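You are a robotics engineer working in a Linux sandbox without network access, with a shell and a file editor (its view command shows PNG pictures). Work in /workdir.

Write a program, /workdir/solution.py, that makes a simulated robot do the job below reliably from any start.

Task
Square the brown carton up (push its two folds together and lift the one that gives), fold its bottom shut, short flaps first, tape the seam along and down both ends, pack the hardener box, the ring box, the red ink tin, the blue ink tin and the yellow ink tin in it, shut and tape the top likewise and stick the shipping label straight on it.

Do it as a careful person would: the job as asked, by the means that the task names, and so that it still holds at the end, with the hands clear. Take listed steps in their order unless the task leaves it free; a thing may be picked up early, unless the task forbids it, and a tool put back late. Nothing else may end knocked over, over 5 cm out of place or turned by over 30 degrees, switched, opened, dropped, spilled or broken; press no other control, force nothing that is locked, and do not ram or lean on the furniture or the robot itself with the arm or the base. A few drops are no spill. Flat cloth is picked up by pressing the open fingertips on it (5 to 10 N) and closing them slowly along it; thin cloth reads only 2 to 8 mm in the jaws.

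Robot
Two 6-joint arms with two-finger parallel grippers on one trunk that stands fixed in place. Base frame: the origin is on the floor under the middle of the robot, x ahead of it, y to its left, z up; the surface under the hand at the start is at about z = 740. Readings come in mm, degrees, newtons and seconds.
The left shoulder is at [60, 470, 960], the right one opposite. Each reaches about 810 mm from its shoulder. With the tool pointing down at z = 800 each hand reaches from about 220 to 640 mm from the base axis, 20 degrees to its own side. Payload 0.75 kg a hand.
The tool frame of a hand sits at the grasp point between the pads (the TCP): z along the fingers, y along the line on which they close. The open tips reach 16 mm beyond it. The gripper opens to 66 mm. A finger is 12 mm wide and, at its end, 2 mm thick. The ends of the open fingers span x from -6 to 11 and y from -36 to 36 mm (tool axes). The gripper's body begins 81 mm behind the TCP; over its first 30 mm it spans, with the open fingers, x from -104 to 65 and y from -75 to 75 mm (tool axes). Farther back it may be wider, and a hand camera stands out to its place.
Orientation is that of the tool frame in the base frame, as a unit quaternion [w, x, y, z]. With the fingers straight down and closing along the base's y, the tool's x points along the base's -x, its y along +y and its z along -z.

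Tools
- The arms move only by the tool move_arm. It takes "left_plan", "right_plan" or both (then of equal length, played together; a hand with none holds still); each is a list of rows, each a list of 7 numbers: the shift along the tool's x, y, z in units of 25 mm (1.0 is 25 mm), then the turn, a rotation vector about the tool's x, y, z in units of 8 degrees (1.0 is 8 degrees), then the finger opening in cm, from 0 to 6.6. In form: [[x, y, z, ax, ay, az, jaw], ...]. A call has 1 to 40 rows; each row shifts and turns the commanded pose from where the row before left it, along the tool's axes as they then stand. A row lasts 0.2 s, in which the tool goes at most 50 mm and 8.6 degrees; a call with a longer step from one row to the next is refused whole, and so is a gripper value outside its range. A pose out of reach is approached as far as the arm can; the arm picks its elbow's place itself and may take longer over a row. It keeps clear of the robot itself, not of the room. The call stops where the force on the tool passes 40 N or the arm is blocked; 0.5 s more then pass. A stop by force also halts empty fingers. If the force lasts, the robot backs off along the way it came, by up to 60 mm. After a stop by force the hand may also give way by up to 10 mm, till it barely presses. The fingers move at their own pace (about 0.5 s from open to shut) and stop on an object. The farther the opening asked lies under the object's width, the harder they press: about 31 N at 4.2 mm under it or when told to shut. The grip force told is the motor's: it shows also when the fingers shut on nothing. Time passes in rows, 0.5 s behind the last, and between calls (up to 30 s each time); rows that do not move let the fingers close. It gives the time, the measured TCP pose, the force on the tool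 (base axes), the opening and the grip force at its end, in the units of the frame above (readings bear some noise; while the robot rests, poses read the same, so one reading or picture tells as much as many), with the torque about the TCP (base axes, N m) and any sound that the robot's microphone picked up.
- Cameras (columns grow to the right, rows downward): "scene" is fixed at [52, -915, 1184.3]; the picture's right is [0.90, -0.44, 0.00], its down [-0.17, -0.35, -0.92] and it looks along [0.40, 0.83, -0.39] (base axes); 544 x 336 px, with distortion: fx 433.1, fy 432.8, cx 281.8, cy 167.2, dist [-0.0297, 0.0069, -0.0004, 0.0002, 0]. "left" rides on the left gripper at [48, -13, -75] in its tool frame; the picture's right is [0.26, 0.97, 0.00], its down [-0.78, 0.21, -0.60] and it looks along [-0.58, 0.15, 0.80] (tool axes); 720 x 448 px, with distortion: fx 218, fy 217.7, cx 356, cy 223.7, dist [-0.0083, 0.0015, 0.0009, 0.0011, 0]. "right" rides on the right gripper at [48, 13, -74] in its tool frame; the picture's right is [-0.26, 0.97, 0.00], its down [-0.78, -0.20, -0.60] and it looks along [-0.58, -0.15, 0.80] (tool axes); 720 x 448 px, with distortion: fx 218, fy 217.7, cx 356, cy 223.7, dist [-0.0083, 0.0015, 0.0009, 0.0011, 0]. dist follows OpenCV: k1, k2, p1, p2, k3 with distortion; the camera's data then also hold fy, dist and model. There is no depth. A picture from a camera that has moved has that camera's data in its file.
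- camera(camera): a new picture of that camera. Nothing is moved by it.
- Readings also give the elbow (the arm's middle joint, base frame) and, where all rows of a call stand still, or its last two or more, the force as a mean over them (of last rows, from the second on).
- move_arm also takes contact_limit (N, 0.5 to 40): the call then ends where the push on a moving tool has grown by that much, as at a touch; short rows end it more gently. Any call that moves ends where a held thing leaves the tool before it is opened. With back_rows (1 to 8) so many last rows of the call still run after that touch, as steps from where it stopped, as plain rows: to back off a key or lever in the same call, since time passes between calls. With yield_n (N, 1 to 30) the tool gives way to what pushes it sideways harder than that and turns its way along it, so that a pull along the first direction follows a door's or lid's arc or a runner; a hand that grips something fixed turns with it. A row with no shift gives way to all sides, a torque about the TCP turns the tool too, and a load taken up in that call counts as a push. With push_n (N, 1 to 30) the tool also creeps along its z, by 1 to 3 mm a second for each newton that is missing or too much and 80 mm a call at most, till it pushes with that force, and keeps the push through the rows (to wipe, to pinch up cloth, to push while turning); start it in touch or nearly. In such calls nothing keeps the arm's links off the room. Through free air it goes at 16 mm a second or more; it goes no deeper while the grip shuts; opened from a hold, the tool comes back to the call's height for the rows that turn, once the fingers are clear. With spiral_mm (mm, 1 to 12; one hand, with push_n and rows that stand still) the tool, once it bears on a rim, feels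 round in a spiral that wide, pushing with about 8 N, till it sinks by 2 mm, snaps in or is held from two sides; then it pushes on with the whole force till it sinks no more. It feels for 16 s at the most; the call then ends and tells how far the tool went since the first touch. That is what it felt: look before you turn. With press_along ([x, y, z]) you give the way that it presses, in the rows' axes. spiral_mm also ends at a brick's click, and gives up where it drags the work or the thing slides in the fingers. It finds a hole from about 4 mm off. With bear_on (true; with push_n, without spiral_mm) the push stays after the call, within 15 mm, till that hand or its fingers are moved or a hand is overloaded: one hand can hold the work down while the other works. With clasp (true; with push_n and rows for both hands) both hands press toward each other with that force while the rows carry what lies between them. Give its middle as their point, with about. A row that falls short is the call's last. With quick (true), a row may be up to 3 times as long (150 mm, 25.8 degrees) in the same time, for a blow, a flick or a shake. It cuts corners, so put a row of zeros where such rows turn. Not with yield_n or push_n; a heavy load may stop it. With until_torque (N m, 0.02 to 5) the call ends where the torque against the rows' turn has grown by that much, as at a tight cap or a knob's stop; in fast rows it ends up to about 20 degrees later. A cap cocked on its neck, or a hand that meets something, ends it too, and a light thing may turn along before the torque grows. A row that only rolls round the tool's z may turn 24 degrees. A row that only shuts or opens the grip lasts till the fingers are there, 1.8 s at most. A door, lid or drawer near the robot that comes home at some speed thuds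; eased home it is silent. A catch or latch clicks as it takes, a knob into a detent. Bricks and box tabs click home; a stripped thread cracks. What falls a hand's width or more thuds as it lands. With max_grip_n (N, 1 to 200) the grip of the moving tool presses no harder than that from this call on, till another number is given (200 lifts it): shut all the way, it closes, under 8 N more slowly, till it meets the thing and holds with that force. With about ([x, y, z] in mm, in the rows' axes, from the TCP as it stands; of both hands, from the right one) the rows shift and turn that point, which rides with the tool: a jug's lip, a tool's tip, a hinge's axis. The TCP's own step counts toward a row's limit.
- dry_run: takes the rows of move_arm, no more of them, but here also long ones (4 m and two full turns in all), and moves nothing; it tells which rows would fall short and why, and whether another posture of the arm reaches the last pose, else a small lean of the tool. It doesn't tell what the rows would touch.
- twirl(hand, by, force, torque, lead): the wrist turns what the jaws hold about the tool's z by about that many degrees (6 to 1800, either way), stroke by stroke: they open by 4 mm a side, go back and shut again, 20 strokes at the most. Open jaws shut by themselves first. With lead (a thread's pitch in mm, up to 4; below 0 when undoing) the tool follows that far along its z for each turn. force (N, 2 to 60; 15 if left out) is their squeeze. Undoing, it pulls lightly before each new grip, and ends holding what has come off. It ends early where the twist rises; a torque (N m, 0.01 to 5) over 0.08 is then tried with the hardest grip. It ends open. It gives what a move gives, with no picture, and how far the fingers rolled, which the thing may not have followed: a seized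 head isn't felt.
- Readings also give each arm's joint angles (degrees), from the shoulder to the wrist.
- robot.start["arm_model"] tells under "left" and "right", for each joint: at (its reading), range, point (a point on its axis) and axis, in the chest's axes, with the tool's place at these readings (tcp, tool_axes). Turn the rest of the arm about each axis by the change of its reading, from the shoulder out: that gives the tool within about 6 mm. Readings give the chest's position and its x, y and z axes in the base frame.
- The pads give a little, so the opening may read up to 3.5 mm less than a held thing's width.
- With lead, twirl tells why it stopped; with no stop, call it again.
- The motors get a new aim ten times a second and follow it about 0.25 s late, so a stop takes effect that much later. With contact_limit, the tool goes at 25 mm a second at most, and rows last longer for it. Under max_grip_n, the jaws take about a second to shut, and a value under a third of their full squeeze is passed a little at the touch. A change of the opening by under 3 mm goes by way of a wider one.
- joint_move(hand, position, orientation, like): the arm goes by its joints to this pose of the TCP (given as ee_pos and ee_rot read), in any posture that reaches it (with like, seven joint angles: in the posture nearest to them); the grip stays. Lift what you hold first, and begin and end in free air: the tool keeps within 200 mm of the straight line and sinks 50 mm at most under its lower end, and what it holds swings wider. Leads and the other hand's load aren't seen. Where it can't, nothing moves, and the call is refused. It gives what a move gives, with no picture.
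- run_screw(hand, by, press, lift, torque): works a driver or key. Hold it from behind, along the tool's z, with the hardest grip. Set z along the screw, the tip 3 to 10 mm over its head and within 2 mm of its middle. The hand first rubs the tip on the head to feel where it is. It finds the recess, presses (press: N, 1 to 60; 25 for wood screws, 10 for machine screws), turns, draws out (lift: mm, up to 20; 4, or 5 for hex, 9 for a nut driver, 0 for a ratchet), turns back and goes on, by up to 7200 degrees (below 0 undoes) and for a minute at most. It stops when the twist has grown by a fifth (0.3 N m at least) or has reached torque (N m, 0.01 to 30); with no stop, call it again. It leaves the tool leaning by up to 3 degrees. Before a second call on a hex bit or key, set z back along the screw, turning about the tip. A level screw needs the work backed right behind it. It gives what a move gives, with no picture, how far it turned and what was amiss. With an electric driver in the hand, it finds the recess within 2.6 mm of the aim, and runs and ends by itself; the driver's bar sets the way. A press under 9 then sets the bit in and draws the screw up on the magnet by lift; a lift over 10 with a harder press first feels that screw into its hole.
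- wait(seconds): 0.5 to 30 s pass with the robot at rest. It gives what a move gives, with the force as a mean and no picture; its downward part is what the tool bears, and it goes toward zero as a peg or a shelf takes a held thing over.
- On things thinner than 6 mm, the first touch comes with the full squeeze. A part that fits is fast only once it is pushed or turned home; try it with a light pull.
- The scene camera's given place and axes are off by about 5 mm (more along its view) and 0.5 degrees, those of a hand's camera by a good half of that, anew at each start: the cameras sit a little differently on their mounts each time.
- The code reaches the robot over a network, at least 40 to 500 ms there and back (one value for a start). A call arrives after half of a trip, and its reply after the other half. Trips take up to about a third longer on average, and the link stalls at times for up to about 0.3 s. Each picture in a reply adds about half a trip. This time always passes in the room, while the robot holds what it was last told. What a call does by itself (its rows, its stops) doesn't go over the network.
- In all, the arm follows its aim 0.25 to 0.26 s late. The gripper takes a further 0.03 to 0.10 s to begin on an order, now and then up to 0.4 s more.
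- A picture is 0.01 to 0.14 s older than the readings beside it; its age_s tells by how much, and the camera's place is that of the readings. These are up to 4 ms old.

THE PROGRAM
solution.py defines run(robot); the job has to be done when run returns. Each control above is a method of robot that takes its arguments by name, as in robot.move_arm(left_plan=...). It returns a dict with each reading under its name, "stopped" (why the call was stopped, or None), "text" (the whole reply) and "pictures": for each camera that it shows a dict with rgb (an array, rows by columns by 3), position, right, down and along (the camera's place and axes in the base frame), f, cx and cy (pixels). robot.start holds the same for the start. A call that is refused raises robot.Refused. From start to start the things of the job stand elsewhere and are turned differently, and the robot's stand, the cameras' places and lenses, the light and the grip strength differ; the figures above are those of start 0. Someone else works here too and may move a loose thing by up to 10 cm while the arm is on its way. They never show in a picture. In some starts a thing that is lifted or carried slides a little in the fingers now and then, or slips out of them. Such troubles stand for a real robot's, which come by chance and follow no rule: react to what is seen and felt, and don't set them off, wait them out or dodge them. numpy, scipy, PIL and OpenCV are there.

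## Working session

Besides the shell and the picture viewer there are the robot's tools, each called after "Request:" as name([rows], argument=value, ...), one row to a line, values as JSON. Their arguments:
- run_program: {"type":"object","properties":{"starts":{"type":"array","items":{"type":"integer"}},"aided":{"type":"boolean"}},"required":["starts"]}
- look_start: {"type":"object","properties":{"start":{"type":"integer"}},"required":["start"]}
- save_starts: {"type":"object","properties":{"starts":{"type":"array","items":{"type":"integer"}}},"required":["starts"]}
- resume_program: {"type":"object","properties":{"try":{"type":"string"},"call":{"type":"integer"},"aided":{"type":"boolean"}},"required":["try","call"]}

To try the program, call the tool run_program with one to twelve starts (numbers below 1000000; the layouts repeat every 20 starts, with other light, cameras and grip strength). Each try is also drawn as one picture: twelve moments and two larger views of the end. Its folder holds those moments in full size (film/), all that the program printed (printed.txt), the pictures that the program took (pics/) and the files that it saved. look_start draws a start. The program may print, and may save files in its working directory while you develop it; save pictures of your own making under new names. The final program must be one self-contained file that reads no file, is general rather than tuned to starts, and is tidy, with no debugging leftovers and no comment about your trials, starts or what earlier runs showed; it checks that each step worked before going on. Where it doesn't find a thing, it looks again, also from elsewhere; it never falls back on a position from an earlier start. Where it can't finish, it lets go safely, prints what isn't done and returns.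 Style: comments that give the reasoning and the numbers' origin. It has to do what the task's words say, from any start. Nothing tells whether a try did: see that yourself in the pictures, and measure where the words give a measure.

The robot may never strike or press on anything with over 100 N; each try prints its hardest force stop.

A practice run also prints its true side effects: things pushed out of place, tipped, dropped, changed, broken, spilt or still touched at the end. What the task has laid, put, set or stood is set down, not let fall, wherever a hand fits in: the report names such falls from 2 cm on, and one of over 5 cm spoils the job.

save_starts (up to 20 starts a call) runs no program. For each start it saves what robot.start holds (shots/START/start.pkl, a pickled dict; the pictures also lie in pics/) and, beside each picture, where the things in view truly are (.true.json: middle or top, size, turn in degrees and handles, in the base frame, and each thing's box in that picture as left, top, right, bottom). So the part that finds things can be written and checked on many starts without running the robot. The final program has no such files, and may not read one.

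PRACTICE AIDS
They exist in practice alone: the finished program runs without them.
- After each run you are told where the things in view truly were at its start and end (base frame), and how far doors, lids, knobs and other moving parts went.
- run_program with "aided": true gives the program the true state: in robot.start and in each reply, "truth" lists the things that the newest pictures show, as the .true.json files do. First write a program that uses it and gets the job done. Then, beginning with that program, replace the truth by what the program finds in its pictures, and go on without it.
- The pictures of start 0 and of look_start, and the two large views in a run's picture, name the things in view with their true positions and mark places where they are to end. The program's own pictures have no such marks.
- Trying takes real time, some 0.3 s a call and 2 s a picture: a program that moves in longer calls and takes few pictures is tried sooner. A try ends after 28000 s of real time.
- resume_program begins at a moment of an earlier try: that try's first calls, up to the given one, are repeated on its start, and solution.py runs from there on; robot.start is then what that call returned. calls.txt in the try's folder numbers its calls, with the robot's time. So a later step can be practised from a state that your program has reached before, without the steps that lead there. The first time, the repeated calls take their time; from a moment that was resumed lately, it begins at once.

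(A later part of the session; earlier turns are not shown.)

```bash
cd /workdir; cat src/f_fit.py src/g_things.py
```

```text
# ----------------------------------------------------------------------------------------------
# Finding things: a model's outline is laid on the edges of its paint in several pictures.
# ----------------------------------------------------------------------------------------------

CUBE = np.array([(x, y, z) for x in (-1, 1) for y in (-1, 1) for z in (-1, 1)], float)


def corners(a_block):
    return a_block[0] @ (CUBE * a_block[1])


def drum(x, y, radius, heights):
    return np.array([(x + radius * cos(a), y + radius * sin(a), z) for z in heights for a in range(0, 360, 15)])


def hidden(eye, points, blocks):
    """Whether a block stands between the eye and each point."""
    behind = np.zeros(points.shape[:-1], bool)
    for pose, half in blocks:
        start = pose.inv() @ eye
        way = pose.inv() @ points - start + 1e-9
        a, b = (-half - start) / way, (half - start) / way
        enters, leaves = np.minimum(a, b).max(-1), np.maximum(a, b).min(-1)
        behind |= (enters < leaves) & (leaves > 0) & (enters < 0.99)
    return behind


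class Outline:
    """Points on the outline of some convex solids in a view, and the paint's edge near each,
    sought `reach` mm to both sides. `open` tells the points in sight, `found` those with an edge."""

    def __init__(self, view, solids, paint, reach, blocks=()):
        self.view = view
        vertices = np.vstack(solids)
        pixels = view.project(vertices)
        cover = np.zeros(view.free.shape, np.float32)
        rows, first = [np.zeros((0, 5))], 0
        for solid in solids:
            own = pixels[first:first + len(solid)]
            view.fill(cover, solid, 1)
            if own.min() > -9e3:
                hull = cv2.convexHull(np.float32(own), returnPoints=False)[:, 0]
                for i, j in zip(hull, np.roll(hull, -1)):
                    side = own[j] - own[i]
                    count = int(np.clip(np.linalg.norm(side) / 6, 1, 40))
                    outward = unit(vec(side[1], -side[0]) + 1e-9)
                    rows.append([(first + i, first + j, (k + 0.5) / count, *outward) for k in range(count)])
            first += len(solid)
        rows = np.vstack(rows + [np.zeros(5)])
        self.ends, self.share, self.normal = rows[:, :2].astype(int), rows[:, 2:3], rows[:, 3:]
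        points = self.points(vertices)
        at = view.project(points)
        self.open = (view.inside(at, 5) & (sample(cover, at + 2.5 * self.normal) < 0.3)
                     & (sample(cover, at - 1.5 * self.normal) > 0.5) & (sample(view.free, at) > 0.99)
                     & ~hidden(view.pose.p, points, blocks))
        self.mm = np.linalg.norm(points - view.pose.p, axis=1) / view.focal[0]      # per pixel
        offset, self.found = self.seek(at, view.paint(paint), np.clip(reach / self.mm, 3, 50))
        self.found &= self.open
        # The room's walls are as brown as the carton: beyond the table, an edge may not show.
        x, y, _ = view.at_height(at, TABLE).T
        beyond = (x < 300) | (x > 780) | (y > 400) | (points[:, 2] > view.pose.p[2])
        self.open &= self.found | ~beyond | (sample(view.paint(paint), at + 4 * self.normal) < 0.4)
        self.edge = at + offset[:, None] * self.normal
        if reach < 8:
            self.edge += self.sharpen()[:, None] * self.normal

    def points(self, vertices):
        return (1 - self.share) * vertices[self.ends[:, 0]] + self.share * vertices[self.ends[:, 1]]

    def seek(self, at, paint, reach):
        """Along each normal, where the paint drops most from one stretch to the next."""
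        span = 24 if reach.mean() < 8 else 12
        steps = np.arange(-30 - span, 30 + span) + 0.5
        line = at[:, None] + (steps * reach[:, None] / 30)[..., None] * self.normal[:, None]
        usable = self.view.inside(line) & (sample(self.view.free, line) > 0.99)

        def stretches(values):
            sums = np.cumsum(np.pad(values, ((0, 0), (1, 0))), axis=1)
            return (sums[:, span:] - sums[:, :-span]) / span

        means, sight = stretches(sample(paint, line)), stretches(usable)
        drop = (means[:, :-span] - means[:, span:]) * (sight[:, :-span] + sight[:, span:] > 1.99)
        best = np.argmax(drop - 0.2 * np.abs(np.linspace(-1, 1, 61)), axis=1)
        return (best - 30) * reach / 30, (drop[np.arange(len(at)), best] > 0.5) & (best % 60 > 0)

    def sharpen(self):
        """The last fraction of a pixel: where the colour is halfway from inside to outside."""
        steps = np.arange(-2.75, 3, 0.5)
        colours = sample(np.float32(self.view.rgb), self.edge[:, None] + steps[:, None] * self.normal[:, None])
        inner, outer = colours[:, :2].mean(1), colours[:, -2:].mean(1)
        change = inner - outer
        part = ((colours - outer[:, None]) * change[:, None]).sum(2) / ((change ** 2).sum(1)[:, None] + 1)
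        return np.clip(part, 0, 1).sum(1) * 0.5 - 3

    def misses(self, vertices):
        """Pixels from the model's outline to the edges found."""
        at = self.view.project(self.points(vertices)[self.found])
        return ((at - self.edge[self.found]) * self.normal[self.found]).sum(1)


def fit(parts, start, spread, blocks=(), reaches=(25, 15, 9, 5, 4)):
    """The numbers at which a model suits the views best, and the share of its outline in sight
    that then lies on an edge. parts(numbers) lists views, paint and solids for each of its parts;
    `spread` is how far each number may be expected to lie from `start`."""
    start, spread = np.array(start, float), np.array(spread, float)
    change = np.zeros(len(start))
    for reach in reaches:
        outlines = [[Outline(view, solids, paint, reach, blocks) for view in views]
                    for views, paint, solids in parts(start + change * spread)]
        scale = max(0.7, reach / 6)

        def misses(trial):
            shapes = [np.vstack(solids) for _, _, solids in parts(start + trial * spread)]
            return np.concatenate([o.misses(shape) for shape, group in zip(shapes, outlines) for o in group])

        def cost(trial):
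            # Stray edges count less and less. Neighbouring points err alike, hence the 0.4.
            m = misses(trial)
            return np.r_[0.4 * np.sign(m) * np.sqrt(np.log1p((m / scale) ** 2)), trial]

        change = least_squares(cost, change, method="lm", max_nfev=6 * (len(start) + 1),
                               xtol=1e-3, ftol=1e-3).x
    in_sight = sum(o.open.sum() for group in outlines for o in group)
    return start + change * spread, (np.abs(misses(change)) < 2).sum() / max(in_sight, 12)


def cover_best(views, paint, solids, start, spread):
    """A rough fit from far off: the numbers at which solids(numbers) cover most of the paint and
    least else. Each round scatters its trials like the best of the round before."""
    scale, chance = 0.25, np.random.default_rng(0)
    gains = [cv2.resize((2 * view.paint(paint) - 1) * view.free, None, fx=scale, fy=scale,
                        interpolation=cv2.INTER_AREA) for view in views]

    def gain(numbers):
        total, model = 0.0, solids(numbers)
        for view, worth in zip(views, gains):
            cover = np.zeros_like(worth)
            for solid in model:
                view.fill(cover, solid, 1, scale)
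            total += (cover * worth).sum()
        return total

    for _ in range(8):
        good = sorted(chance.normal(start, spread, (120, len(start))), key=gain)[-15:]
        start, spread = np.mean(good, 0), 1.2 * np.std(good, 0)
    return start


class Plan:
    """A paint as seen from above on a level plane: from -1 (absent in all views) to 1."""

    CELL = 3.0

    def __init__(self, views, paint, z, x=(130, 760), y=(-820, 520), blocks=()):
        xs, ys = np.meshgrid(np.arange(*x, self.CELL), np.arange(*y, self.CELL), indexing="ij")
        self.points = np.stack([xs, ys, np.full(xs.shape, z)], -1)
        votes, weights = np.zeros(xs.shape), np.full(xs.shape, 0.1)
        for view in views:
            pixels, ray = view.project(self.points), view.pose.p - self.points
            # Steep views count more: in them an error of height or of tilt shifts things least.
            weight = (view.inside(pixels) * sample(view.free, pixels) * ray[..., 2] ** 2 / (ray ** 2).sum(-1)
                      * ~hidden(view.pose.p, self.points, [STAND_BLOCK, *blocks]))
            votes += weight * (2 * sample(view.paint(paint), pixels) - 1)
            weights += weight
        self.image = np.float32(votes / weights)

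    def match(self, faces, yaws, rim=20):
        """x, y and yaw at which convex faces with a bare rim round them suit best, and how well."""
        half = int((max(np.linalg.norm(face[:, :2], axis=1).max() for face in faces) + rim) / self.CELL) + 1
        padded, best = np.pad(self.image, half), (None, -9)
        for yaw in yaws:
            inner = np.zeros((2 * half + 1,) * 2, np.float32)
            for face in faces:
                cells = (face @ rot_z(yaw).T)[:, 1::-1] / self.CELL + half
                cv2.fillConvexPoly(inner, cv2.convexHull(np.int32(np.round(cells))), 1)
            size = 2 * int(rim / self.CELL) + 1
            outer = cv2.dilate(inner, cv2.getStructuringElement(cv2.MORPH_ELLIPSE, (size, size))) - inner
            score = cv2.matchTemplate(padded, (inner / inner.sum() - outer / outer.sum()) / 2, cv2.TM_CCORR)
            if score.max() > best[1]:
                best = vec(*self.points[np.unravel_index(score.argmax(), score.shape)][:2], yaw), score.max()
        return best


# ----------------------------------------------------------------------------------------------
# The things on the table
# ----------------------------------------------------------------------------------------------

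def slab(x, y, z):
    return corners(block(Pose(), x, y, z))


def flat_solids():
    """The flat carton. Its frame sits on the table under the middle of the front wall, x from the
    left fold (-110) to the right one (270). The two end walls slope by 2 degrees. Its dark cut
    edges make it look 0.8 mm larger all round than it is."""
    solids, rim = [], 0.8 * CUBE * (1, 1, 0)
    for left, length, z, rise, hinge in ((-110, 220, 0, 0, LONG_HINGE), (50, 220, 8.8, 0, LONG_HINGE),
                                         (-110, 160, 3.5, 5.3, SHORT_HINGE), (110, 160, 0, 5.3, SHORT_HINGE)):
        frame = Pose((left, 0, z), rot_y(-atan2(rise, length)))
        solids += [frame @ (slab((0, length), (-hinge, hinge), (0, BOARD)) + rim),
                   frame @ (slab((BOARD, length - BOARD), (-hinge - FLAP, hinge + FLAP), (0, BOARD)) + rim)]
    return solids


FLAT = flat_solids()


class Thing:
    """A rigid thing. `looks` lists its paints, each with the solids that wear it; `body` lists
    the extents of the blocks that it fills; `cue` is a stricter paint to search the table for.
    Its frame sits under it, on what it stands on."""

    def __init__(self, name, looks, body, yaws=(0,), cue=None):
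        self.name, self.looks, self.body, self.yaws, self.cue = name, looks, body, yaws, cue
        self.pose = None

    @property
    def blocks(self):
        return [block(self.pose, *extents) for extents in self.body]

    @property
    def place(self):
        return vec(*self.pose.p[:2], self.pose.yaw)

    @property
    def size(self):
        return np.ptp(np.array(self.body, float), axis=(0, 2))

    def fitted(self, views, pose, blocks=(), spread=(15, 15, 0, 0, 0, 10), **options):
        """Its pose near a given one, and how well that agrees with the views. `spread` is how far
        it may lie off along and about the base's axes."""
        spread = np.array(spread, float) * [1, 1, 1, 1, 1, len(self.yaws) > 1]
        free = spread > 0

        def placed(numbers):
            change = np.zeros(6)
            change[free] = numbers
            return pose.moved(change[:3]).turned(from_rotvec(change[3:]))

        numbers, agreement = fit(
            lambda numbers: [(views, paint, [placed(numbers) @ s for s in solids]) for paint, solids in self.looks],
            np.zeros(free.sum()), spread[free], [STAND_BLOCK, *blocks], **options)
        return placed(numbers), agreement

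    def sought(self, views, blocks=(), **area):
        """Its pose anywhere in an area of the table, and how well that agrees with the views."""
        paint, solids = self.looks[0]
        height = np.mean([solid[:, 2].max() if np.ptp(solid[:, 2]) < 50 else solid[:, 2].mean() for solid in solids])
        place, _ = Plan(views, self.cue or paint, TABLE + height, blocks=blocks, **area).match(solids, self.yaws, rim=12)
        return self.fitted(views, on_table(*place), blocks, reaches=(15, 9, 5, 4))


def flat_carton():
    return Thing("carton", [("card", FLAT)], [((-110, 270), (-130.5, 130.5), (0, 12.3))], range(-180, 0, 3))


def small_box(name, paint, length, width, height):
    extents = (-length / 2, length / 2), (-width / 2, width / 2), (0, height)
    return Thing(name, [(paint, [slab(*extents)])], [extents], range(-90, 90, 6))


def ink_tin(paint):
    """51 mm across and 40 high; its lid is coloured out to a radius of 22.5."""
    body = [((-x, x), (-y, y), (0, 40)) for x, y in ((25.5, 10), (19.5, 19.5), (10, 25.5))]
    return Thing(f"{paint} ink tin", [(paint, [drum(0, 0, 22.5, [40])])], body, cue={"blue": "bright blue"}.get(paint))


def tape_gun():
    """Lying on its side, with the roller over the origin and the handle toward -x."""
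    red = [drum(-105.5, 59, 35.5, [55]), slab((-292, -162), (23, 45), (14, 44))]
    body = [((-160, -51), (5, 113), (0, 58)), ((-292, -160), (23, 65), (0, 46)), ((-60, 12), (-12, 40), (0, 56))]
    return Thing("tape gun", [("red", red)], body, range(-180, 180, 5))


def label_feeder():
    """The origin lies under the label's middle; the label's free end points along -y."""
    deck = [slab((-59, -38), (-27, 79), (75, 75)), slab((38, 59), (-27, 79), (75, 75)), slab((-59, 59), (57, 79), (75, 75))]
    return Thing("label feeder", [("dark", deck), ("light", [slab((-38, 38), (-57, 57), (75, 75))])],
                 [((-60, 60), (-33, 85), (0, 75)), ((-38, 38), (-57, -33), (73, 77))], range(-180, 180, 5))


def leaflet():
    """A card that leans back by 28 degrees from the origin, known by its two lowest pictures."""
    face = Pose(R=rot_y(-62))
    pictures = [face @ slab((13, 80), (-148, -56), (0, 0)),
                face @ [(87, 115, 0), (67, 54, 0), (41, 54, 0), (14, 85, 0), (36, 146, 0), (62, 146, 0)]]
    steps = [((z * 0.53, 193), (-210, 210), (z, z + 53)) for z in range(0, 265, 53)]
    return Thing("leaflet", [("taped card", pictures)], steps, range(-30, 31, 4))
```

```bash
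cd /workdir; cat src/h_survey.py src/i_items.py
```

```text
# ----------------------------------------------------------------------------------------------
# Survey and calibration
# ----------------------------------------------------------------------------------------------

# The ends of the open fingers as the hands' own cameras show them.
FINGER_ENDS = [np.array([(x, side * (OPEN / 2 + y), z) for z, xs, ys in ((18.5, (-3, 7.1), (1, 2.5)), (-14, (-9.4, 15), (1, 12.3)))
                         for x in xs for y in ys]) for side in (-1, 1)]


def whiten(rig, views):
    """Take the light grey table as each camera's white."""
    spots = np.array([(x, y, TABLE) for x in range(320, 600, 10) for y in range(-700, 350, 10)])
    for camera in rig.white:
        colours = []
        for view in views:
            if view.camera == camera:
                pixels = view.project(spots)
                colours.append(sample(view.rgb, pixels)[view.inside(pixels) & (sample(view.free, pixels) > 0.99)])
        colours = np.vstack(colours)
        low, high = colours.min(1), colours.max(1)
        rig.white[camera] = np.median(colours[(low > 0.75 * high) & (low > 90) & (high < 250)], axis=0)


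def portrait(views):
    """The fingers against a bright ground: each pixel at its brightest in the views of one hand."""
    view = copy.copy(views[0])
    view.rgb, view.paints = np.max([v.rgb for v in views], axis=0), {}
    view.free = np.ones_like(view.free)
    return view


def calibrate(rig, views, place):
    """Fit the errors of joints and camera mounts, with the flat carton's place, to its outline.
    The spreads are the sizes that such errors are said to have."""
    joints, sag, base, mount = [1.2] * 3 + [2.5] * 3, [0.1, 0.15, 0.5, 0.3], [5, 5, 5, 0.3, 0.3], [2, 2, 3] + [0.2] * 3
    spread = [30, 30, 8] + 2 * (joints + sag + base + mount) + [5, 5, 10, 0.5, 0.5, 0.5]

    portraits = [portrait([view for view in views if view.camera == side]) for side in SIDES]

    def parts(numbers):
        _, left, right, scene = np.split(numbers, [3, 24, 45])
        for arm, own in ((rig.left, left), (rig.right, right)):
            arm.offsets, arm.sag = own[:6], np.r_[0, own[6:10], 0]
            arm.base = Pose(own[10:13]).turned(from_rotvec(np.r_[own[13:15], 0]), SHOULDER[arm.side])
            rig.mounts[arm.side] = Pose(own[15:18], from_rotvec(own[18:]))
        rig.mounts["scene"] = Pose(scene[:3], from_rotvec(scene[3:]))
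        for view in views + portraits:
            view.place()
        return ([(views, "card", [on_table(*numbers[:3]) @ solid for solid in FLAT])]
                + [([view], "dark", [view.tool @ end for end in FINGER_ENDS]) for view in portraits])

    numbers, agreement = fit(parts, np.r_[place, np.zeros(48)], spread, [STAND_BLOCK],
                             reaches=(45, 30, 20, 12, 7, 4, 4))
    parts(numbers)
    return numbers[:3], agreement


def table_corner(views):
    """A frame in the table's near left corner, x along its left edge."""
    plan = Plan(views, "light", TABLE, x=(60, 760), y=(-820, 800))
    light = plan.image > 0
    near = np.argmax(light.mean(1) > 0.3 * light.mean(1).max())
    left = np.argmax(np.cumsum((light[near:].mean(0) - 0.5) * (plan.points[0, :, 1] > 200)))
    # Tiles keep each piece of the outline ahead of the cameras.
    tiles = [slab((x, x + 100), (y - 100, y), (0, 0)) for x, y in [(x, 0) for x in range(100, 500, 100)]
             + [(0, y) for y in range(0, -1100, -100)]]
    numbers, _ = fit(lambda numbers: [(views, "light", [on_table(*numbers) @ tile for tile in tiles])],
                     [*plan.points[near, left, :2], 0], [20, 20, 2], [STAND_BLOCK], reaches=(25, 12, 6))
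    return on_table(*numbers)


# Tool places (x, y, z) and attitudes from which the hands see the whole table. They differ in
# every joint, so that the calibration can tell the joints' errors apart.
SURVEY = {"left": [(250, 50, 1000, 15, 150, 180), (250, 300, 950, 60, 90, 150), (450, 250, 1050, 15, 330, 90),
                   (500, 250, 1000, 60, 60, 60), (250, -50, 900, 60, 60, 60), (400, 250, 1050, 30, 180, 0),
                   (350, -50, 1000, 30, 180, 330), (250, 200, 1000, 60, 180, 330)],
          "right": [(500, -300, 950, 15, 180, 60), (450, -200, 1000, 45, 270, 150), (300, -150, 900, 45, 90, 270),
                    (350, -300, 950, 60, 150, 270), (200, -300, 1050, 45, 180, 0), (350, -650, 1100, 0, 0, 180),
                    (220, -580, 1000, 55, 240, 230), (350, -550, 1050, 45, 270, 150)]}
# Until they are found, low things may be anywhere and the leaflet anywhere at the back.
UNKNOWN = [block(Pose(), (0, 900), (-900, 900), (700, 830)), block(Pose(), (620, 900), (-600, 100), (700, 1020))]
SIGHT = rot_y(-8) @ Z       # the middle of the part of a hand's picture that the fingers leave free


class Bench:
    """What is where on the table."""

    def __init__(self, rig):
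        self.rig = rig
        self.hardener = small_box("hardener box", "orange", 120, 36, 32)
        self.ring_box = small_box("ring box", "green", 75, 56, 24)
        self.tins = [ink_tin(paint) for paint in ("red", "blue", "yellow")]
        self.items = [self.ring_box, *self.tins, self.hardener]
        self.carton, self.gun, self.feeder, self.leaflet = flat_carton(), tape_gun(), label_feeder(), leaflet()
        self.table, self.carton_views = None, []
        self.gun_home = None                # where the gun lay
        self.gun_grip = None                # the tool in the held gun's frame
        self.gun_shift = np.zeros(3)        # how far the loaded hand is off its reading
        self.in_hand = self.item_grasp = None       # the item in the left hand, and the tool in its frame
        self.packed = []

    def blocks(self, *without):
        things = [self.carton, self.gun, self.feeder, self.leaflet, *self.items]
        return [part for thing in things if thing.pose and thing not in (*without, *self.packed, self.in_hand) for part in thing.blocks]

    def inset(self, point):
        """How far a point lies inside the table's near and left edges."""
        x, y, _ = self.table.inv() @ point
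        return min(x, -y)

    def survey(self):
        rig, views = self.rig, []
        for places in zip(*SURVEY.values()):
            travel(rig, UNKNOWN, **{side: Pose(place[:3], attitude(*place[3:])) for side, place in zip(SIDES, places)})
            views += [rig.look(side) for side in SIDES]
        views.append(rig.look("scene"))
        whiten(rig, views)
        place, _ = Plan(views, "card", TABLE + 10).match(FLAT, self.carton.yaws)
        place, agreement = calibrate(rig, views, place)
        note("calibration", (agreement,))
        if agreement < 0.75:
            raise Trouble("the flat carton was not seen clearly")
        self.carton.pose, self.table = on_table(*place), table_corner(views)
        # The gun and the red tin share a colour, as do the leaflet's pictures and the carton.
        left, right, back = dict(y=(-250, 560)), dict(x=(130, 850), y=(-850, -250)), dict(x=(place[0] + 170, 950))
        for thing, area in [(self.leaflet, back), (self.feeder, left), (self.gun, right), *[(i, left) for i in self.items]]:
            thing.pose, agreement = thing.sought(views, **area)
            if agreement < 0.35:
                self.find(thing, **area)

    def viewpoint(self, arm, target, azimuth, lean, distance, others=None):
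        """Joint angles at which a hand's camera looks at a point, from about the given side."""
        options, blocks = [], self.blocks()
        for swerve, tilt, spin, nearer in product((0, -30, 30, -60, 60), (0, -15, 15), range(0, 360, 90), (0, 60)):
            R = attitude(lean + tilt, azimuth + swerve, azimuth + swerve + spin)
            pose = touching(target - (distance - nearer) * R @ SIGHT, R, arm.eye.p)
            room, q = ease(arm, [pose], blocks, held=arm.held, others=others)
            cost = (abs(swerve) + 2 * abs(tilt) + nearer / 2 + spin % 180 / 3 + np.abs(q - arm.q).max() / 5) / 20
            options.append((min(room, 20) - cost, q))
        return best(options, "look", -10)[0]

    def view_from(self, arm, target, azimuth, lean, distance):
        others = balls_of(self.rig.right if arm is self.rig.left else self.rig.left)
        travel(self.rig, self.blocks(), **{arm.side: self.viewpoint(arm, target, azimuth, lean, distance, others)})
        return self.rig.look(arm.side)

    def find(self, thing, **area):
        """Look for a thing from several sides, round where it was last seen."""
        middle = thing.blocks[0][0].p
        arm = self.rig.left if middle[1] > -50 else self.rig.right
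        area = area or dict(x=(middle[0] - 220, middle[0] + 220), y=(middle[1] - 300, middle[1] + 300))
        views = []
        for swerve in (0, 70, -70):
            views.append(self.view_from(arm, middle, homeward(arm, middle) + swerve, 30, 380))
            pose, agreement = thing.sought(views, self.blocks(thing), **area)
            if agreement > 0.4:
                thing.pose = pose
                return
        raise Trouble(f"the {thing.name} was not found")

    def stayed(self, thing, views, within=8.0):
        """Bring a thing's pose up to date from close by. False if it is not where it was."""
        before = thing.pose
        pose, agreement = thing.fitted(views, before, self.blocks(thing))
        note(thing.name, (agreement, pose.p - before.p))
        if agreement < 0.4:
            self.find(thing)
            return False
        thing.pose = pose
        return np.linalg.norm(pose.p - before.p) < within and abs(wrap(pose.yaw - before.yaw)) < within

    def views_round(self, target, swerve=0, lean=40, distance=400):
        """Pictures of a point from all three cameras."""
        rig = self.rig
        left = self.viewpoint(rig.left, target, homeward(rig.left, target) - swerve, lean, distance)
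        right = self.viewpoint(rig.right, target, homeward(rig.right, target) + 40 + swerve, lean, distance,
                               balls_of(rig.left, left))
        travel(rig, self.blocks(), left=left, right=right)
        return [rig.look(camera) for camera in rig.mounts]

    def sight_carton(self, model, start, spread, views=()):
        """Find the numbers for which model(numbers) is the carton as it now stands. Unless the
        given views show that, the hands go and look."""
        def solids(numbers):
            return [corners(part) for part in model(numbers).blocks]

        self.carton = model(start)
        blocks = [STAND_BLOCK, *self.blocks(self.carton)]
        for swerve in (None, 0, 40)[not views:]:
            if swerve is not None:
                views = [*views, *self.views_round(self.carton.pose.p, swerve)]
            for rough in (False, True):
                guess = cover_best(views, "taped card", solids, start, 3 * np.array(spread)) if rough else start
                numbers, agreement = fit(lambda numbers: [(views, "taped card", solids(numbers))], guess, spread, blocks)
                note("carton", (agreement, numbers))
                if agreement > 0.62:
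                    self.carton, self.carton_views = model(numbers), views
                    return numbers
        raise Trouble("the carton does not stand as it should")

    def sight_standing(self, flaps=(3, 3, 3, 3), views=()):
        """Bring the standing carton up to date; `flaps` is how uncertain its upper flaps' angles are."""
        carton = self.carton

        def model(numbers):
            return carton.but(pose=Pose((*numbers[:2], carton.pose.p[2]), rot_z(numbers[2])),
                              shear=numbers[3], upper=numbers[4:])

        self.sight_carton(model, [*carton.place, carton.shear, *carton.upper], [20, 20, 8, 4, *flaps], views)
        tell("seen")
        return self.carton

    def carton_stayed(self, views=None):
        """A last look before the standing carton is touched, good to about 5 mm. False, with the
        carton found anew, if it is not where it was."""
        carton, views = self.carton, views or [self.rig.look(camera) for camera in self.rig.mounts]

        def model(numbers):
            return carton.but(pose=carton.pose.moved([*numbers[:2], 0]).turned(rot_z(numbers[2])))

        numbers, agreement = fit(lambda numbers: [(views, "taped card", [corners(part) for part in model(numbers).blocks])],
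                                 np.zeros(3), [10, 10, 4], [STAND_BLOCK, *self.blocks(carton)], reaches=(15, 9, 5, 4))
        note("carton still", (agreement, numbers))
        if agreement > 0.45 and np.linalg.norm(numbers * (1, 1, 2)) < 8:
            return True
        self.sight_carton(model, np.zeros(3), [30, 30, 8])
        return False


# ----------------------------------------------------------------------------------------------
# Picking and placing the five items, which all stand on the left arm's side
# ----------------------------------------------------------------------------------------------

PAD = vec(2, 0, 8)      # the point between the fingers that is brought to an item's middle
RELEASE = 8             # how much wider than an item the jaws open to let it go
ASIDE = 200             # left of this y an item is out of the carton's way


def item_grasp(item, lean, spin):
    """The tool in an item's frame: across its width, near its top, leaning along its length."""
    return touching((item.size[2] - 9) * Z, attitude(lean, spin, spin), PAD)


def lean_of(grasp):
    return atan2(-grasp.R[2, 0], -grasp.R[2, 2])


def item_balls(item, grasp):
    length, width, height = item.size
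    r = min(width, height) / 2
    middles = [(x, y, height / 2) for x in np.linspace(r - length / 2, length / 2 - r, 4) for y in (r - width / 2, width / 2 - r)]
    return np.column_stack([grasp.inv() @ middles, np.full(len(middles), r + 1)])


def holds(arm, item):
    return abs(arm.width - item.size[1] + 1.5) < 5


def grasps(bench, item, leans):
    """Ways to take an item off the table: room, the tool in the item's frame, joint angles above."""
    arm, blocks, options = bench.rig.left, bench.blocks(item), []
    for lean, spin in product(leans, range(0, 360, 30 if item in bench.tins else 180)):
        grasp = item_grasp(item, lean, spin)
        room, q = ease(arm, [(item.pose @ grasp).moved(h * Z) for h in (80, 40, 0)], blocks)
        options.append((min(room, 15) - abs(lean) / 20 - np.abs(q - arm.q).max() / 100, grasp, q))
    return options


def slide_out(bench, item):
    """Draw an item that the jaws can't get round into the open, with the fingertips on its top."""
    rig, arm, blocks, options = bench.rig, bench.rig.left, bench.blocks(item), []
    for azimuth, spin in product(range(0, 360, 30), range(0, 360, 90)):
        start = touching(item.pose.p + item.size[2] * Z + 10 * heading(azimuth), attitude(25, azimuth, azimuth + spin))
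        shift = 45 * heading(azimuth)
        room, q = ease(arm, [start.ahead(-80), start, start.moved(shift)], blocks, 0)
        gap = gap_of_blocks([(pose.moved(shift), half) for pose, half in item.blocks], blocks)
        options.append((min(room, gap / 2), start, shift, q))
    start, shift, q = best(options, f"slide the {item.name} out")
    arm.jaw = 0
    travel(rig, bench.blocks(), left=q)
    rig.move(left=[start.ahead(-5), Press(start, -4 * Z), Press(start.moved(1.2 * shift), -4 * Z),
                   start.moved(shift).ahead(-60)], step=8)
    item.pose, arm.jaw = item.pose.moved(shift), OPEN


def pick(bench, item, leans):
    """Lift an item off the table. Gives the tool's pose in the item's frame, which is turned,
    as the item's symmetry allows, so that the jaws close along its y."""
    rig, arm = bench.rig, bench.rig.left
    for _ in range(7):
        room, grasp, q = roomiest(grasps(bench, item, leans))
        note(f"take {item.name}", (room,))
        if room < -1:
            slide_out(bench, item)
            continue
        arm.jaw = OPEN
        travel(rig, bench.blocks(), left=q)
        if not bench.stayed(item, [rig.look("left")]):
            continue
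        rig.move(left=(item.pose @ grasp).moved(32 * Z), step=20)
        rig.settle(arm)
        rig.move(left=item.pose @ grasp, step=10)
        rig.settle(arm)
        if np.linalg.norm(arm.pose.p - (item.pose @ grasp).p) < 6:
            rig.grip(arm, 0, max_grip_n=20)
        if holds(arm, item):
            # The jaws centre the item between them; the other two ways it stays where it stood.
            grasp = grasp @ Pose(((item.pose @ grasp).inv() @ arm.pose).p * (1, 0, 1))
            rig.move(left=arm.goal.moved(65 * Z), step=15)
            if holds(arm, item):
                arm.held, spin = item_balls(item, grasp), Pose(R=rot_z(grasp.yaw))
                item.pose = item.pose @ spin
                return spin.inv() @ grasp
        rig.grip(arm, OPEN)
        rig.move(left=q)
    raise Trouble(f"the {item.name} could not be picked up")


def sight_held(arm, item, grasp, view):
    """The grasp as the hand's camera shows it: the item may have slid or swung between the pads."""
    def seen(numbers):
        return (Pose(numbers[:3] + PAD, rot_y(numbers[3])) @ Pose(-PAD) @ grasp.inv()).inv()

    paint, solids = item.looks[0]
    numbers, agreement = fit(lambda numbers: [([view], paint, [view.tool @ seen(numbers).inv() @ solid for solid in solids])],
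                             np.zeros(4), [6, 1, 5, 5], reaches=(12, 8, 5, 3, 2))
    note("held", (agreement, numbers[:3], numbers[3]))
    grasp = seen(numbers) if agreement > 0.4 else grasp
    item.pose, arm.held = view.tool @ grasp.inv(), item_balls(item, grasp)
    return grasp


def set_down(rig, item, pose, grasp, rise, sideways=np.zeros(3)):
    """Lower a held item from right above a pose, or from a little to its side, let go and draw
    the fingers up. False, with the item still in hand, if something is in the way."""
    arm, down = rig.left, pose @ grasp
    rig.move(left=down.moved(sideways + 52 * Z), step=15)
    rig.settle(arm, within=1.2)
    rig.move(left=[down.moved(sideways + 8 * Z), down.moved(7 * Z)], step=7)
    if arm.force[2] > 5 and arm.pose.p[2] > arm.goal.p[2] + 6:
        rig.move(left=down.moved(rise * Z), step=15)
        return False
    rig.move(left=Press(down, -Z), step=4)
    item.pose, arm.held = pose, None
    rig.grip(arm, item.size[1] + RELEASE)
    rig.move(left=arm.pose.moved(30 * Z), step=8)
    rig.move(left=down.moved(rise * Z), step=25)
    return True


def lost(bench, item):
    """After a carry: whether the item has slipped out. If so, it is looked for."""
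    arm = bench.rig.left
    if holds(arm, item):
        return False
    arm.held, item.pose = None, on_table(*arm.pose.p[:2], 0)
    bench.rig.grip(arm, OPEN)
    bench.rig.move(left=arm.pose.moved(30 * Z))
    bench.find(item)
    return True


def free_spot(bench, item, grasp):
    """A place out of the way, in easy reach, with room for the fingers all round the item.
    Gives the item's pose there and the joint angles above it."""
    arm, blocks, spots, options = bench.rig.left, bench.blocks(item), [], []
    for x, y, turn in product(range(220, 600, 15), range(ASIDE + 20, 500, 15), (0, 50, -50)):
        pose = on_table(x, y, item.pose.yaw + turn)
        reach = np.linalg.norm((pose.p - SHOULDER["left"])[:2])
        balls = item_balls(item, pose.inv())
        if 270 < reach < 520 and min(bench.inset(ball[:3]) - ball[3] for ball in balls) > 30:
            gap = gap_to_blocks(balls, blocks)
            spots.append((min(gap, 45) - np.linalg.norm(pose.p - item.pose.p) / 50 - abs(turn) / 60, pose))
    for worth, pose in sorted(spots, key=lambda spot: -spot[0])[:100]:
        room, q = ease(arm, [(pose @ grasp).moved(h * Z) for h in (65, 30, 0)], blocks, near=arm.q)
        options.append((min(room, 15) + worth / 3 - np.abs(q - arm.q).max() / 100, pose, q))
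    return best(options, f"put the {item.name} aside", 5)


def put_aside(bench, item, grasp):
    rig = bench.rig
    for _ in range(3):
        spot, q = free_spot(bench, item, grasp)
        travel(rig, bench.blocks(item), left=q)
        if lost(bench, item) or set_down(rig, item, spot, sight_held(rig.left, item, grasp, rig.look("left")), 70):
            return
        for other in bench.items:
            if other not in (item, *bench.packed):
                bench.find(other)
    raise Trouble(f"the {item.name} could not be set down")


def clear_space(bench):
    """Put the items that stand where the carton is to be worked on farther to the left."""
    for _ in range(2 * len(bench.items)):
        near = [item for item in bench.items if item.pose.p[1] < ASIDE]
        if not near:
            return
        leans = (0, 15, -15, 30, -30)
        item = max(near, key=lambda item: roomiest(grasps(bench, item, leans))[0])
        put_aside(bench, item, pick(bench, item, leans))
    raise Trouble("the items could not be put aside")
```

```bash
cd /workdir; cat src/j_square.py src/k_turn.py src/l_flaps.py
```

```text
# ----------------------------------------------------------------------------------------------
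# Squaring the carton up. Places are given in the flat carton's frame.
# ----------------------------------------------------------------------------------------------

# The way up: the end walls' angle, the push along the diagonal between the folds and the push
# down the right wall (N), and the leans of the left and of the right hand. The diagonal's lever
# grows with the angle, so its push falls off. The push down the wall, well over the joints'
# friction, keeps the fingertips in the crease. The left hand leans away from the rising wall.
RISE = np.array([(2, 22, 0, 19, 18), (7, 22, 0, 19, 18), (13, 17, 0, 20, 18), (20, 10, 3, 22, 18), (30, 7, 5, 24, 18),
                 (45, 4, 7, 28, 17), (60, 3, 9, 32, 15), (72, 2.5, 10, 36, 13), (80, 2, 10, 40, 10), (88, 1.5, 10, 48, 8)])
# The four creases spring back by 45 degrees, so they are bent that far past square.
OVERBENT = 135


def at_left_fold(flat, lean):
    """The toe stands on the table. At a lean of 19 degrees the heel is then as high as the crease."""
    return flat @ touching(vec(-110, 0, (TOE - HEEL)[0] * sin(lean)), attitude(lean, 180, 180), HEEL)


def at_right_fold(flat, angle):
    """The heel on the crease. In the flat carton the push has a lever of only 3.2 mm, and each
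    millimetre that a fingertip is off its crease takes half a millimetre from that."""
    lean = np.interp(angle, RISE[:, 0], RISE[:, 4])
    return flat @ touching(vec(110 + 160 * cos(angle), 0, BOARD + 160 * sin(angle)), attitude(lean, 0, 0), HEEL)


def squaring_room(bench, place):
    rig, flat, blocks = bench.rig, on_table(*place), bench.blocks(bench.carton)
    swept = [part for angle in (2, OVERBENT) for part in lying(*place, angle).blocks]
    room = min(gap_of_blocks(swept, [STAND_BLOCK, *blocks]), bench.inset(flat.p) - 70, bench.inset(flat @ (160 * X)) - 70)
    if room < 0:
        return room
    return min(room, ease(rig.left, [at_left_fold(flat, lean) for lean in RISE[[0, -1], 3]], blocks)[0],
               ease(rig.right, [at_right_fold(flat, angle) for angle in (2, 80, OVERBENT)], blocks)[0])


def squaring_place(bench, now):
    """Where both hands have room for the whole move, best square to the robot and close by."""
    places = [now, *product(range(300, 440, 20), range(-220, -50, 20), (-100, -90, -80))]
    return best([(min(squaring_room(bench, place), 22) - np.linalg.norm(place - now) / 25 + 4 * (place is now), vec(*place))
                 for place in places], "square the carton up", -5)[0]


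def drag_flat(bench, start, target, height):
    """Slide the flat carton along with a hand on each half: fingertips grip better than the table.
    It may stand open by a height. False if it was no longer in its place."""
    rig, blocks = bench.rig, bench.blocks(bench.carton)
    grips, above = {}, {}
    for arm, x, z in ((rig.left, -80, 8), (rig.right, 200, 12)):
        options = []
        for y, lean, spin in product((0, -40, 40), (5, 20, 33), (0, 180)):
            azimuth = homeward(arm, start @ vec(x, y, z)) - start.yaw
            grip = touching(vec(x, y, z), attitude(lean, azimuth, azimuth + spin))
            room, q = ease(arm, [(start @ grip).moved((70 + height) * Z), start @ grip, target @ grip], blocks)
            options.append((min(room, 25) - lean / 10 - abs(y) / 20 - spin / 100, grip, q))
        grips[arm.side], above[arm.side] = best(options, "slide the carton along", -5)
    travel(rig, bench.blocks(), **above)
    if not height and not bench.stayed(bench.carton, [rig.look(camera) for camera in rig.mounts], within=15):
        return False
    rig.move(step=12, **{side: [(start @ grip).moved(5 * Z), Press(start @ grip, -5 * Z)] for side, grip in grips.items()})
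    rig.work(limit=4, within=13, **{side: [Press(start.toward(target, part) @ grip, -5 * Z) for part in (0.3, 0.65, 1)]
                                   for side, grip in grips.items()})
    rig.move(step=12, **{arm.side: [arm.pose, arm.pose.moved((60 + height) * Z)] for arm in rig.arms.values()})
    return True


def rising(flat, angle, diagonal, downward, lean):
    """Both hands' goals for a line of RISE."""
    push = -diagonal * unit((220 + 160 * cos(angle), 0, 160 * sin(angle))) - downward * vec(cos(angle), 0, sin(angle))
    return (Press(at_left_fold(flat, lean), flat.R @ vec(-push[0], 0, -2 - diagonal / 7)),
            Press(at_right_fold(flat, angle), flat.R @ push))


def raise_walls(rig, flat, angle, harder):
    """From above the two folds: push them together, lift the right one and take it over."""
    along, left, right = flat.R[:, 0], rig.left, rig.right
    flat = flat.moved(-6 * along)           # the right hand shoves the carton against the left one
    stop, beside = Press(at_left_fold(flat, 19), -2 * Z), at_right_fold(flat, angle).moved(13 * along)
    rig.move(stop.moved(15 * Z), beside.moved(15 * Z), step=15)
    rig.settle(left, right)
    rig.move(stop, beside, step=5)
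    rig.settle(right, within=0.7, tries=3)
    rig.move(right=Press(at_right_fold(flat, angle), -2 * along), step=4)
    goals = [rising(flat, max(there, angle), diagonal + harder * (there < 10), downward, lean)
             for there, diagonal, downward, lean, _ in RISE[RISE[:, 0] > angle - 4]]
    for stretch, step in ((goals[:2], 3), (goals[2:], 6)):
        if stretch:
            rig.move(*map(list, zip(*stretch)), step=step)
            tell("rise", "scene")
    stop = left.goal
    rig.move(left=stop.moved(6 * Z - 15 * along), step=4)
    rig.move(left=stop.moved(130 * Z - 170 * along))
    tell("alone", "scene")
    rig.move(right=[Press(at_right_fold(flat, over), -push * Z) for over, push in ((100, 10), (115, 7))], step=6)
    tell("115", "scene")
    rig.move(right=Press(at_right_fold(flat, OVERBENT), -4 * Z), step=3)
    rig.stay(right, 20)                     # held there, the creases set a little more
    tell("over", "scene")
    rig.move(right=[at_right_fold(flat, back).moved(up * Z) for back, up in ((120, 0), (105, 0), (95, 1), (88, 50))], step=8)


def square_up(bench):
    rig, flat = bench.rig, bench.carton
    place, angle, failures = None, 2.0, 0

    def sight(place, angle):
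        *place, angle = bench.sight_carton(lambda numbers: lying(*numbers[:3], np.clip(numbers[3], 2, 110)),
                                           [*place, angle], [20, 25, 6, 25])
        return vec(*place), max(angle, 2.0)

    for _ in range(10):
        untouched = bench.carton is flat
        now = flat.place if untouched else place
        place = squaring_place(bench, now)
        if np.abs(place - now).max() > 1:
            if not drag_flat(bench, on_table(*now), on_table(*place), 0 if untouched else 160 * sin(angle)):
                continue
            flat.pose = on_table(*place)
            if not untouched:
                place, angle = sight(place, angle)
        frame = on_table(*place)
        travel(rig, bench.blocks(), left=at_left_fold(frame, 22 + angle / 3).ahead(-90), right=at_right_fold(frame, angle).ahead(-80))
        if untouched:
            if not bench.stayed(flat, [rig.look(camera) for camera in rig.mounts], within=12):
                continue
            place = flat.place
        raise_walls(rig, on_table(*place), angle, min(3 * failures, 6))
        place, angle = sight(place, 85)
        tell("squared")
        if angle > 74:                      # the short flaps, folded in between the walls, do the rest
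            return
        failures += 1
    raise Trouble("the carton does not stay square")


# ----------------------------------------------------------------------------------------------
# Turning the carton: it is too wide for the jaws, so both hands clasp it by opposite walls.
# ----------------------------------------------------------------------------------------------

CLASP = 8.0     # N; the empty carton weighs about 1
LIFT = 22.0     # the arms hang up to 10 mm low when stretched


def on_wall(carton, k, roll, lean):
    """The open fingertips on the middle of a wall. They hold up to a lean of 35 degrees."""
    corner = HEEL if lean > 0 else TOE
    tool = touching((PAD - corner)[0] * Z, axes(-X * cos(lean) - Z * sin(lean), -Z), corner)
    return carton.wall(k) @ Pose(R=rot_x(roll)) @ tool


def turning(carton, start, place, axis, turn):
    """The carton at even stages of a turn about one of its axes that ends upright at a place.
    On the way it swerves from the robot's stand."""
    stages = []
    for part in np.linspace(0, 1, max(abs(turn) // 15, 4) + 1):
        stage = carton.at(*(start + part * (place - start)), rot(axis, (part - 1) * turn), LIFT)
        while 0 < part < 1 and gap_of_blocks(stage.blocks, [STAND_BLOCK]) < 20:
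            stage.pose = stage.pose.moved(4 * X)
        stages.append(stage)
    return stages


def clasp_options(bench, arm, k, stages, rolls, leans):
    """Room, roll, first and last lean, and joint angles for one hand to take a wall through stages."""
    blocks, options = bench.blocks(bench.carton), []
    stages = stages[::len(stages) // 6 + 1]
    for roll, (first, last) in product(rolls, leans):
        poses = [on_wall(stage, k, roll, lean) for stage, lean in zip(stages, np.linspace(first, last, len(stages)))]
        before, after = (poses[i].moved(25 * stages[i].wall(k).R[:, 0] - LIFT * Z) for i in (0, -1))
        room, q = ease(arm, [before, *poses, after], blocks)
        options.append((min(room, 20) - abs(roll) / 30, roll, first, last, q))
    return options


def turn_plan(bench, stages, walls, rolls, leans):
    """The room for a turn, the stages, and each hand's wall and way to clasp it."""
    gap = gap_of_blocks([part for stage in [*stages[1:], stages[-1].at(*stages[-1].place)] for part in stage.blocks],
                        [STAND_BLOCK, *bench.blocks(bench.carton)])
    if gap < 0:
        return gap - 50, stages, None
    clasps = {side: (k, *roomiest(clasp_options(bench, bench.rig.arms[side], k, stages, rolls, leans)))
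              for side, k in walls.items()}
    return min(gap, *(clasp[1] for clasp in clasps.values())), stages, clasps


def turn_over(bench, stages, clasps):
    """False if the carton was no longer in its place."""
    rig, ways, outward, start = bench.rig, {}, {}, {}
    for side, (k, _, roll, first, last, q) in clasps.items():
        way = [Press(on_wall(stage, k, roll, lean), -CLASP * stage.wall(k).R[:, 0])
               for stage, lean in zip(stages, np.linspace(first, last, len(stages)))]
        ways[side] = [Press(way[0].moved(-LIFT * Z), way[0].force), *way, Press(way[-1].moved(-LIFT * Z), way[-1].force)]
        outward[side] = stages[-1].wall(k).R[:, 0]
        start[side] = q - rig.arms[side].error(q)
        rig.arms[side].jaw = OPEN
    travel(rig, bench.blocks(), **start)
    if not bench.carton_stayed():
        return False
    rig.move(step=10, **{side: way[0].moved(-1.5 * way[0].force) for side, way in ways.items()})
    rig.settle(rig.left, rig.right)
    rig.move(step=5, **{side: [way[0].moved(0), way[0]] for side, way in ways.items()})
    tell("clasp")
    rig.move(step=15, turn=4, **{side: way[1:-1] for side, way in ways.items()})
    tell("over")
    rig.move(step=4, **{side: [way[-1], way[-1].moved(0), way[-1].moved(25 * outward[side])] for side, way in ways.items()})
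    bench.carton = stages[-1].at(*stages[-1].place)
    note("place", (bench.carton.place,))
    bench.sight_standing()
    return True


def move_carton(bench, place):
    """Carry the standing carton to a place."""
    for _ in range(3):
        stages = turning(bench.carton, bench.carton.place, place, Z, 0)
        plans = [turn_plan(bench, stages, walls, range(-60, 61, 15), [(20, 20), (33, 33)]) for walls in (FLANK_OF, END_OF)]
        if turn_over(bench, *best(plans, "move the carton", -3)):
            return


def stand_on_end(bench):
    """Roll the squared carton on to its top flaps, so that its bottom is up."""
    carton, options, plans = bench.carton.but(shear=0.0), [], []
    next_place = taping_place(bench, carton)
    for place in product((320, 350, 380, 405), (-95, -75, -50), (-72, -62)):
        standing = carton.at(*place)
        room = min(footing(bench, standing), pinch_plan(bench, [standing, carton.at(*next_place)])[0])
        options.append((room - np.linalg.norm(place - vec(350, -70, -66)) / 15, place))
    for room, place in sorted(options, reverse=True)[:8]:
        plan = turn_plan(bench, turning(carton, carton.place, place, X, -90), END_OF,
                         range(-75, 76, 15), [(lean, lean) for lean in (18, 26, 33)])
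        plans.append((min(room, plan[0]) + room / 10, *plan[1:]))
    if not turn_over(bench, *best(plans, "stand the carton on end", -3)):
        stand_on_end(bench)


# ----------------------------------------------------------------------------------------------
# Folding the flaps of the end that is up
# ----------------------------------------------------------------------------------------------

PINCH_DEPTH = 32.0


def footing(bench, carton):
    """How far a standing carton is from all else; a corner may jut 50 mm over the table's edge."""
    feet = [carton.pose @ vec(x * HALF_LENGTH, y * HALF_WIDTH, 0) for x in (-1, 1) for y in (-1, 1)]
    return min(gap_of_blocks(carton.blocks, [STAND_BLOCK, *bench.blocks(bench.carton)]), min(map(bench.inset, feet)) + 50)


def astride(carton, k, lean, x, z):
    """The jaws across an end wall, their middle x outside its crease and their tips z above it.
    The hand leans along the wall, which lifts its camera over the long flaps."""
    azimuth = 90 * np.sign(lean)
    return carton.wall(k) @ touching(vec(x, 0, SHORT_HINGE + z) - 8 * heading(azimuth), attitude(abs(lean), azimuth, azimuth))


def pinch_plan(bench, stages):
    """The room to pinch both end walls and take the carton through stages, and for each hand
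    its lean and its joint angles at the start."""
    blocks, plan = bench.blocks(bench.carton), {}
    for side, k in END_OF.items():
        options = []
        for lean in (14, 22, 30, -14, -22, -30):
            poses = [astride(stages[0], k, lean, 62, 55), astride(stages[0], k, lean, -20, 20),
                     *(astride(stage, k, lean, -20, -PINCH_DEPTH) for stage in stages), astride(stages[-1], k, lean, -20, 35)]
            room, q = ease(bench.rig.arms[side], poses, blocks)
            options.append((min(room, 22) - abs(lean) / 8, lean, q))
        plan[side] = roomiest(options)
    return min(choice[0] for choice in plan.values()), {side: choice[1:] for side, choice in plan.items()}


def fold_short_flaps(bench, place):
    """A flap keeps only about 55 % of a bend. So each is folded in with the inner finger and then
    pinched against its wall, to 165 degrees, after which it rests shut. While they have hold of
    the walls, the hands slide the carton to a place. Gives whether both pinches were felt."""
    rig, carton = bench.rig, bench.carton.but(shear=bench.carton.shear / 2)
    stages = [carton.but(shear=0.0).at(*(carton.place + part * (place - carton.place))) for part in np.linspace(0, 1, 4)]
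    plan, = best([pinch_plan(bench, stages)], "fold the short flaps", -6)

    def go(spots, push=0.0, **options):
        rig.move(**{side: [Press(astride(stage, END_OF[side], lean, x, z), -push * Z) for stage, x, z in spots]
                    for side, (lean, _) in plan.items()}, **options)

    rig.left.jaw = rig.right.jaw = OPEN
    travel(rig, bench.blocks(), **{side: q - rig.arms[side].error(q) for side, (_, q) in plan.items()})
    if not bench.carton_stayed():
        return False
    go([(carton, 55, 55)])
    rig.settle(rig.left, rig.right)
    go([(carton, 35 - 55 * sin(a - 4), 55 * cos(a - 4)) for a in range(0, 91, 15)] + [(stages[0], -24, -PINCH_DEPTH)], step=9)
    tell("in")
    for opening in (45, 28, 14, 14):        # wall and flap form a wedge that would squeeze the hands up
        rig.left.jaw = rig.right.jaw = opening
        go([(stages[0], 3 - opening / 2, -PINCH_DEPTH)], 2.0, step=4, max_grip_n=15)
    tell("pinched")
    pinched = all(8 < arm.width < 22 for arm in rig.arms.values())
    go([(stage, -3, 2 - PINCH_DEPTH) for stage in stages[1:]], 2.0, step=8, turn=3)
    tell("carried")
    rig.left.jaw = rig.right.jaw = OPEN
    go([(stages[-1], -20, 4 - PINCH_DEPTH), (stages[-1], -20, 35)], step=7, max_grip_n=200)
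    bench.carton = stages[-1].but(upper=[90, 90, *carton.upper[2:]])
    bench.sight_standing((15, 15, 5, 5))
    return pinched


def on_long_flap(carton, k, angle, way, R):
    """The shut fingertips on a long flap, to bend it in (way 1) or out (-1), which takes 0.27 N m."""
    flap, radius = carton.flap(k, angle), 66 - abs(angle) / 9
    push = way * 270 / radius * (way * (angle - carton.upper[k]) > 5)
    return Press(touching(flap @ vec(4 * way, 0, radius), R), -push * flap.R[:, 0])


def long_flap_plan(bench, carton, angle):
    """The room to bend both long flaps to an angle, and for each hand its attitude and first joint angles."""
    blocks, plan, others, way = bench.blocks(bench.carton), {}, None, np.sign(angle)
    for side, k in FLANK_OF.items():
        arm, outward, options = bench.rig.arms[side], carton.wall(k).yaw, []
        for lean, swerve, spin in product((35, 50) if way > 0 else (12, 24), (0, -30, 30, -55, 55), (180, 135, 225, 0)):
            R = attitude(lean, outward + swerve, outward + swerve + spin)
            poses = [on_long_flap(carton, k, there, way, R) for there in (carton.upper[k] - 24 * way, angle / 2, angle)]
            room, q = ease(arm, poses, blocks, 0, others=others)
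            room = min(room, gap_to_blocks(arm_balls(side, q, 0), carton.blocks) + 8)
            options.append((min(room, 18) - abs(swerve) / 30 - abs(spin - 180) / 90, R, q, poses[-1 if way > 0 else 0]))
        *plan[side], inmost = roomiest(options)
        others = arm_balls(side, inverse(side, inmost, plan[side][2]), 0)
    return min(choice[0] for choice in plan.values()), {side: choice[1:] for side, choice in plan.items()}


def bend_long_flaps(bench, angle):
    """Both at once, so that the two pushes cancel. They spring back nearly halfway."""
    rig, carton, way = bench.rig, bench.carton, np.sign(angle)
    plan, = best([long_flap_plan(bench, carton, angle)], "bend the long flaps", -6)

    def goals(angles):
        return {side: [on_long_flap(carton, FLANK_OF[side], there, way, R) for there in angles(carton.upper[FLANK_OF[side]])]
                for side, (R, _) in plan.items()}

    for arm in rig.arms.values():
        rig.grip(arm, 0)
    travel(rig, bench.blocks(), **{side: q - rig.arms[side].error(q) for side, (_, q) in plan.items()})
    if not bench.carton_stayed():
        return
    rig.settle(rig.left, rig.right)
    rig.work(**goals(lambda now: np.linspace(now - 2 * way, angle, abs(angle) // 11 + 1)))
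    tell("bent")
    rig.move(step=10, **{side: [back.moved(0), off.moved(20 * Z)]
                         for side, (back, off) in goals(lambda now: (angle - 29 * way, angle - 64 * way)).items()})
    bench.carton = carton.but(upper=[*carton.upper[:2], *[0.66 * angle - 10 * way] * 2])
    bench.sight_standing((1, 1, 15, 15))
```

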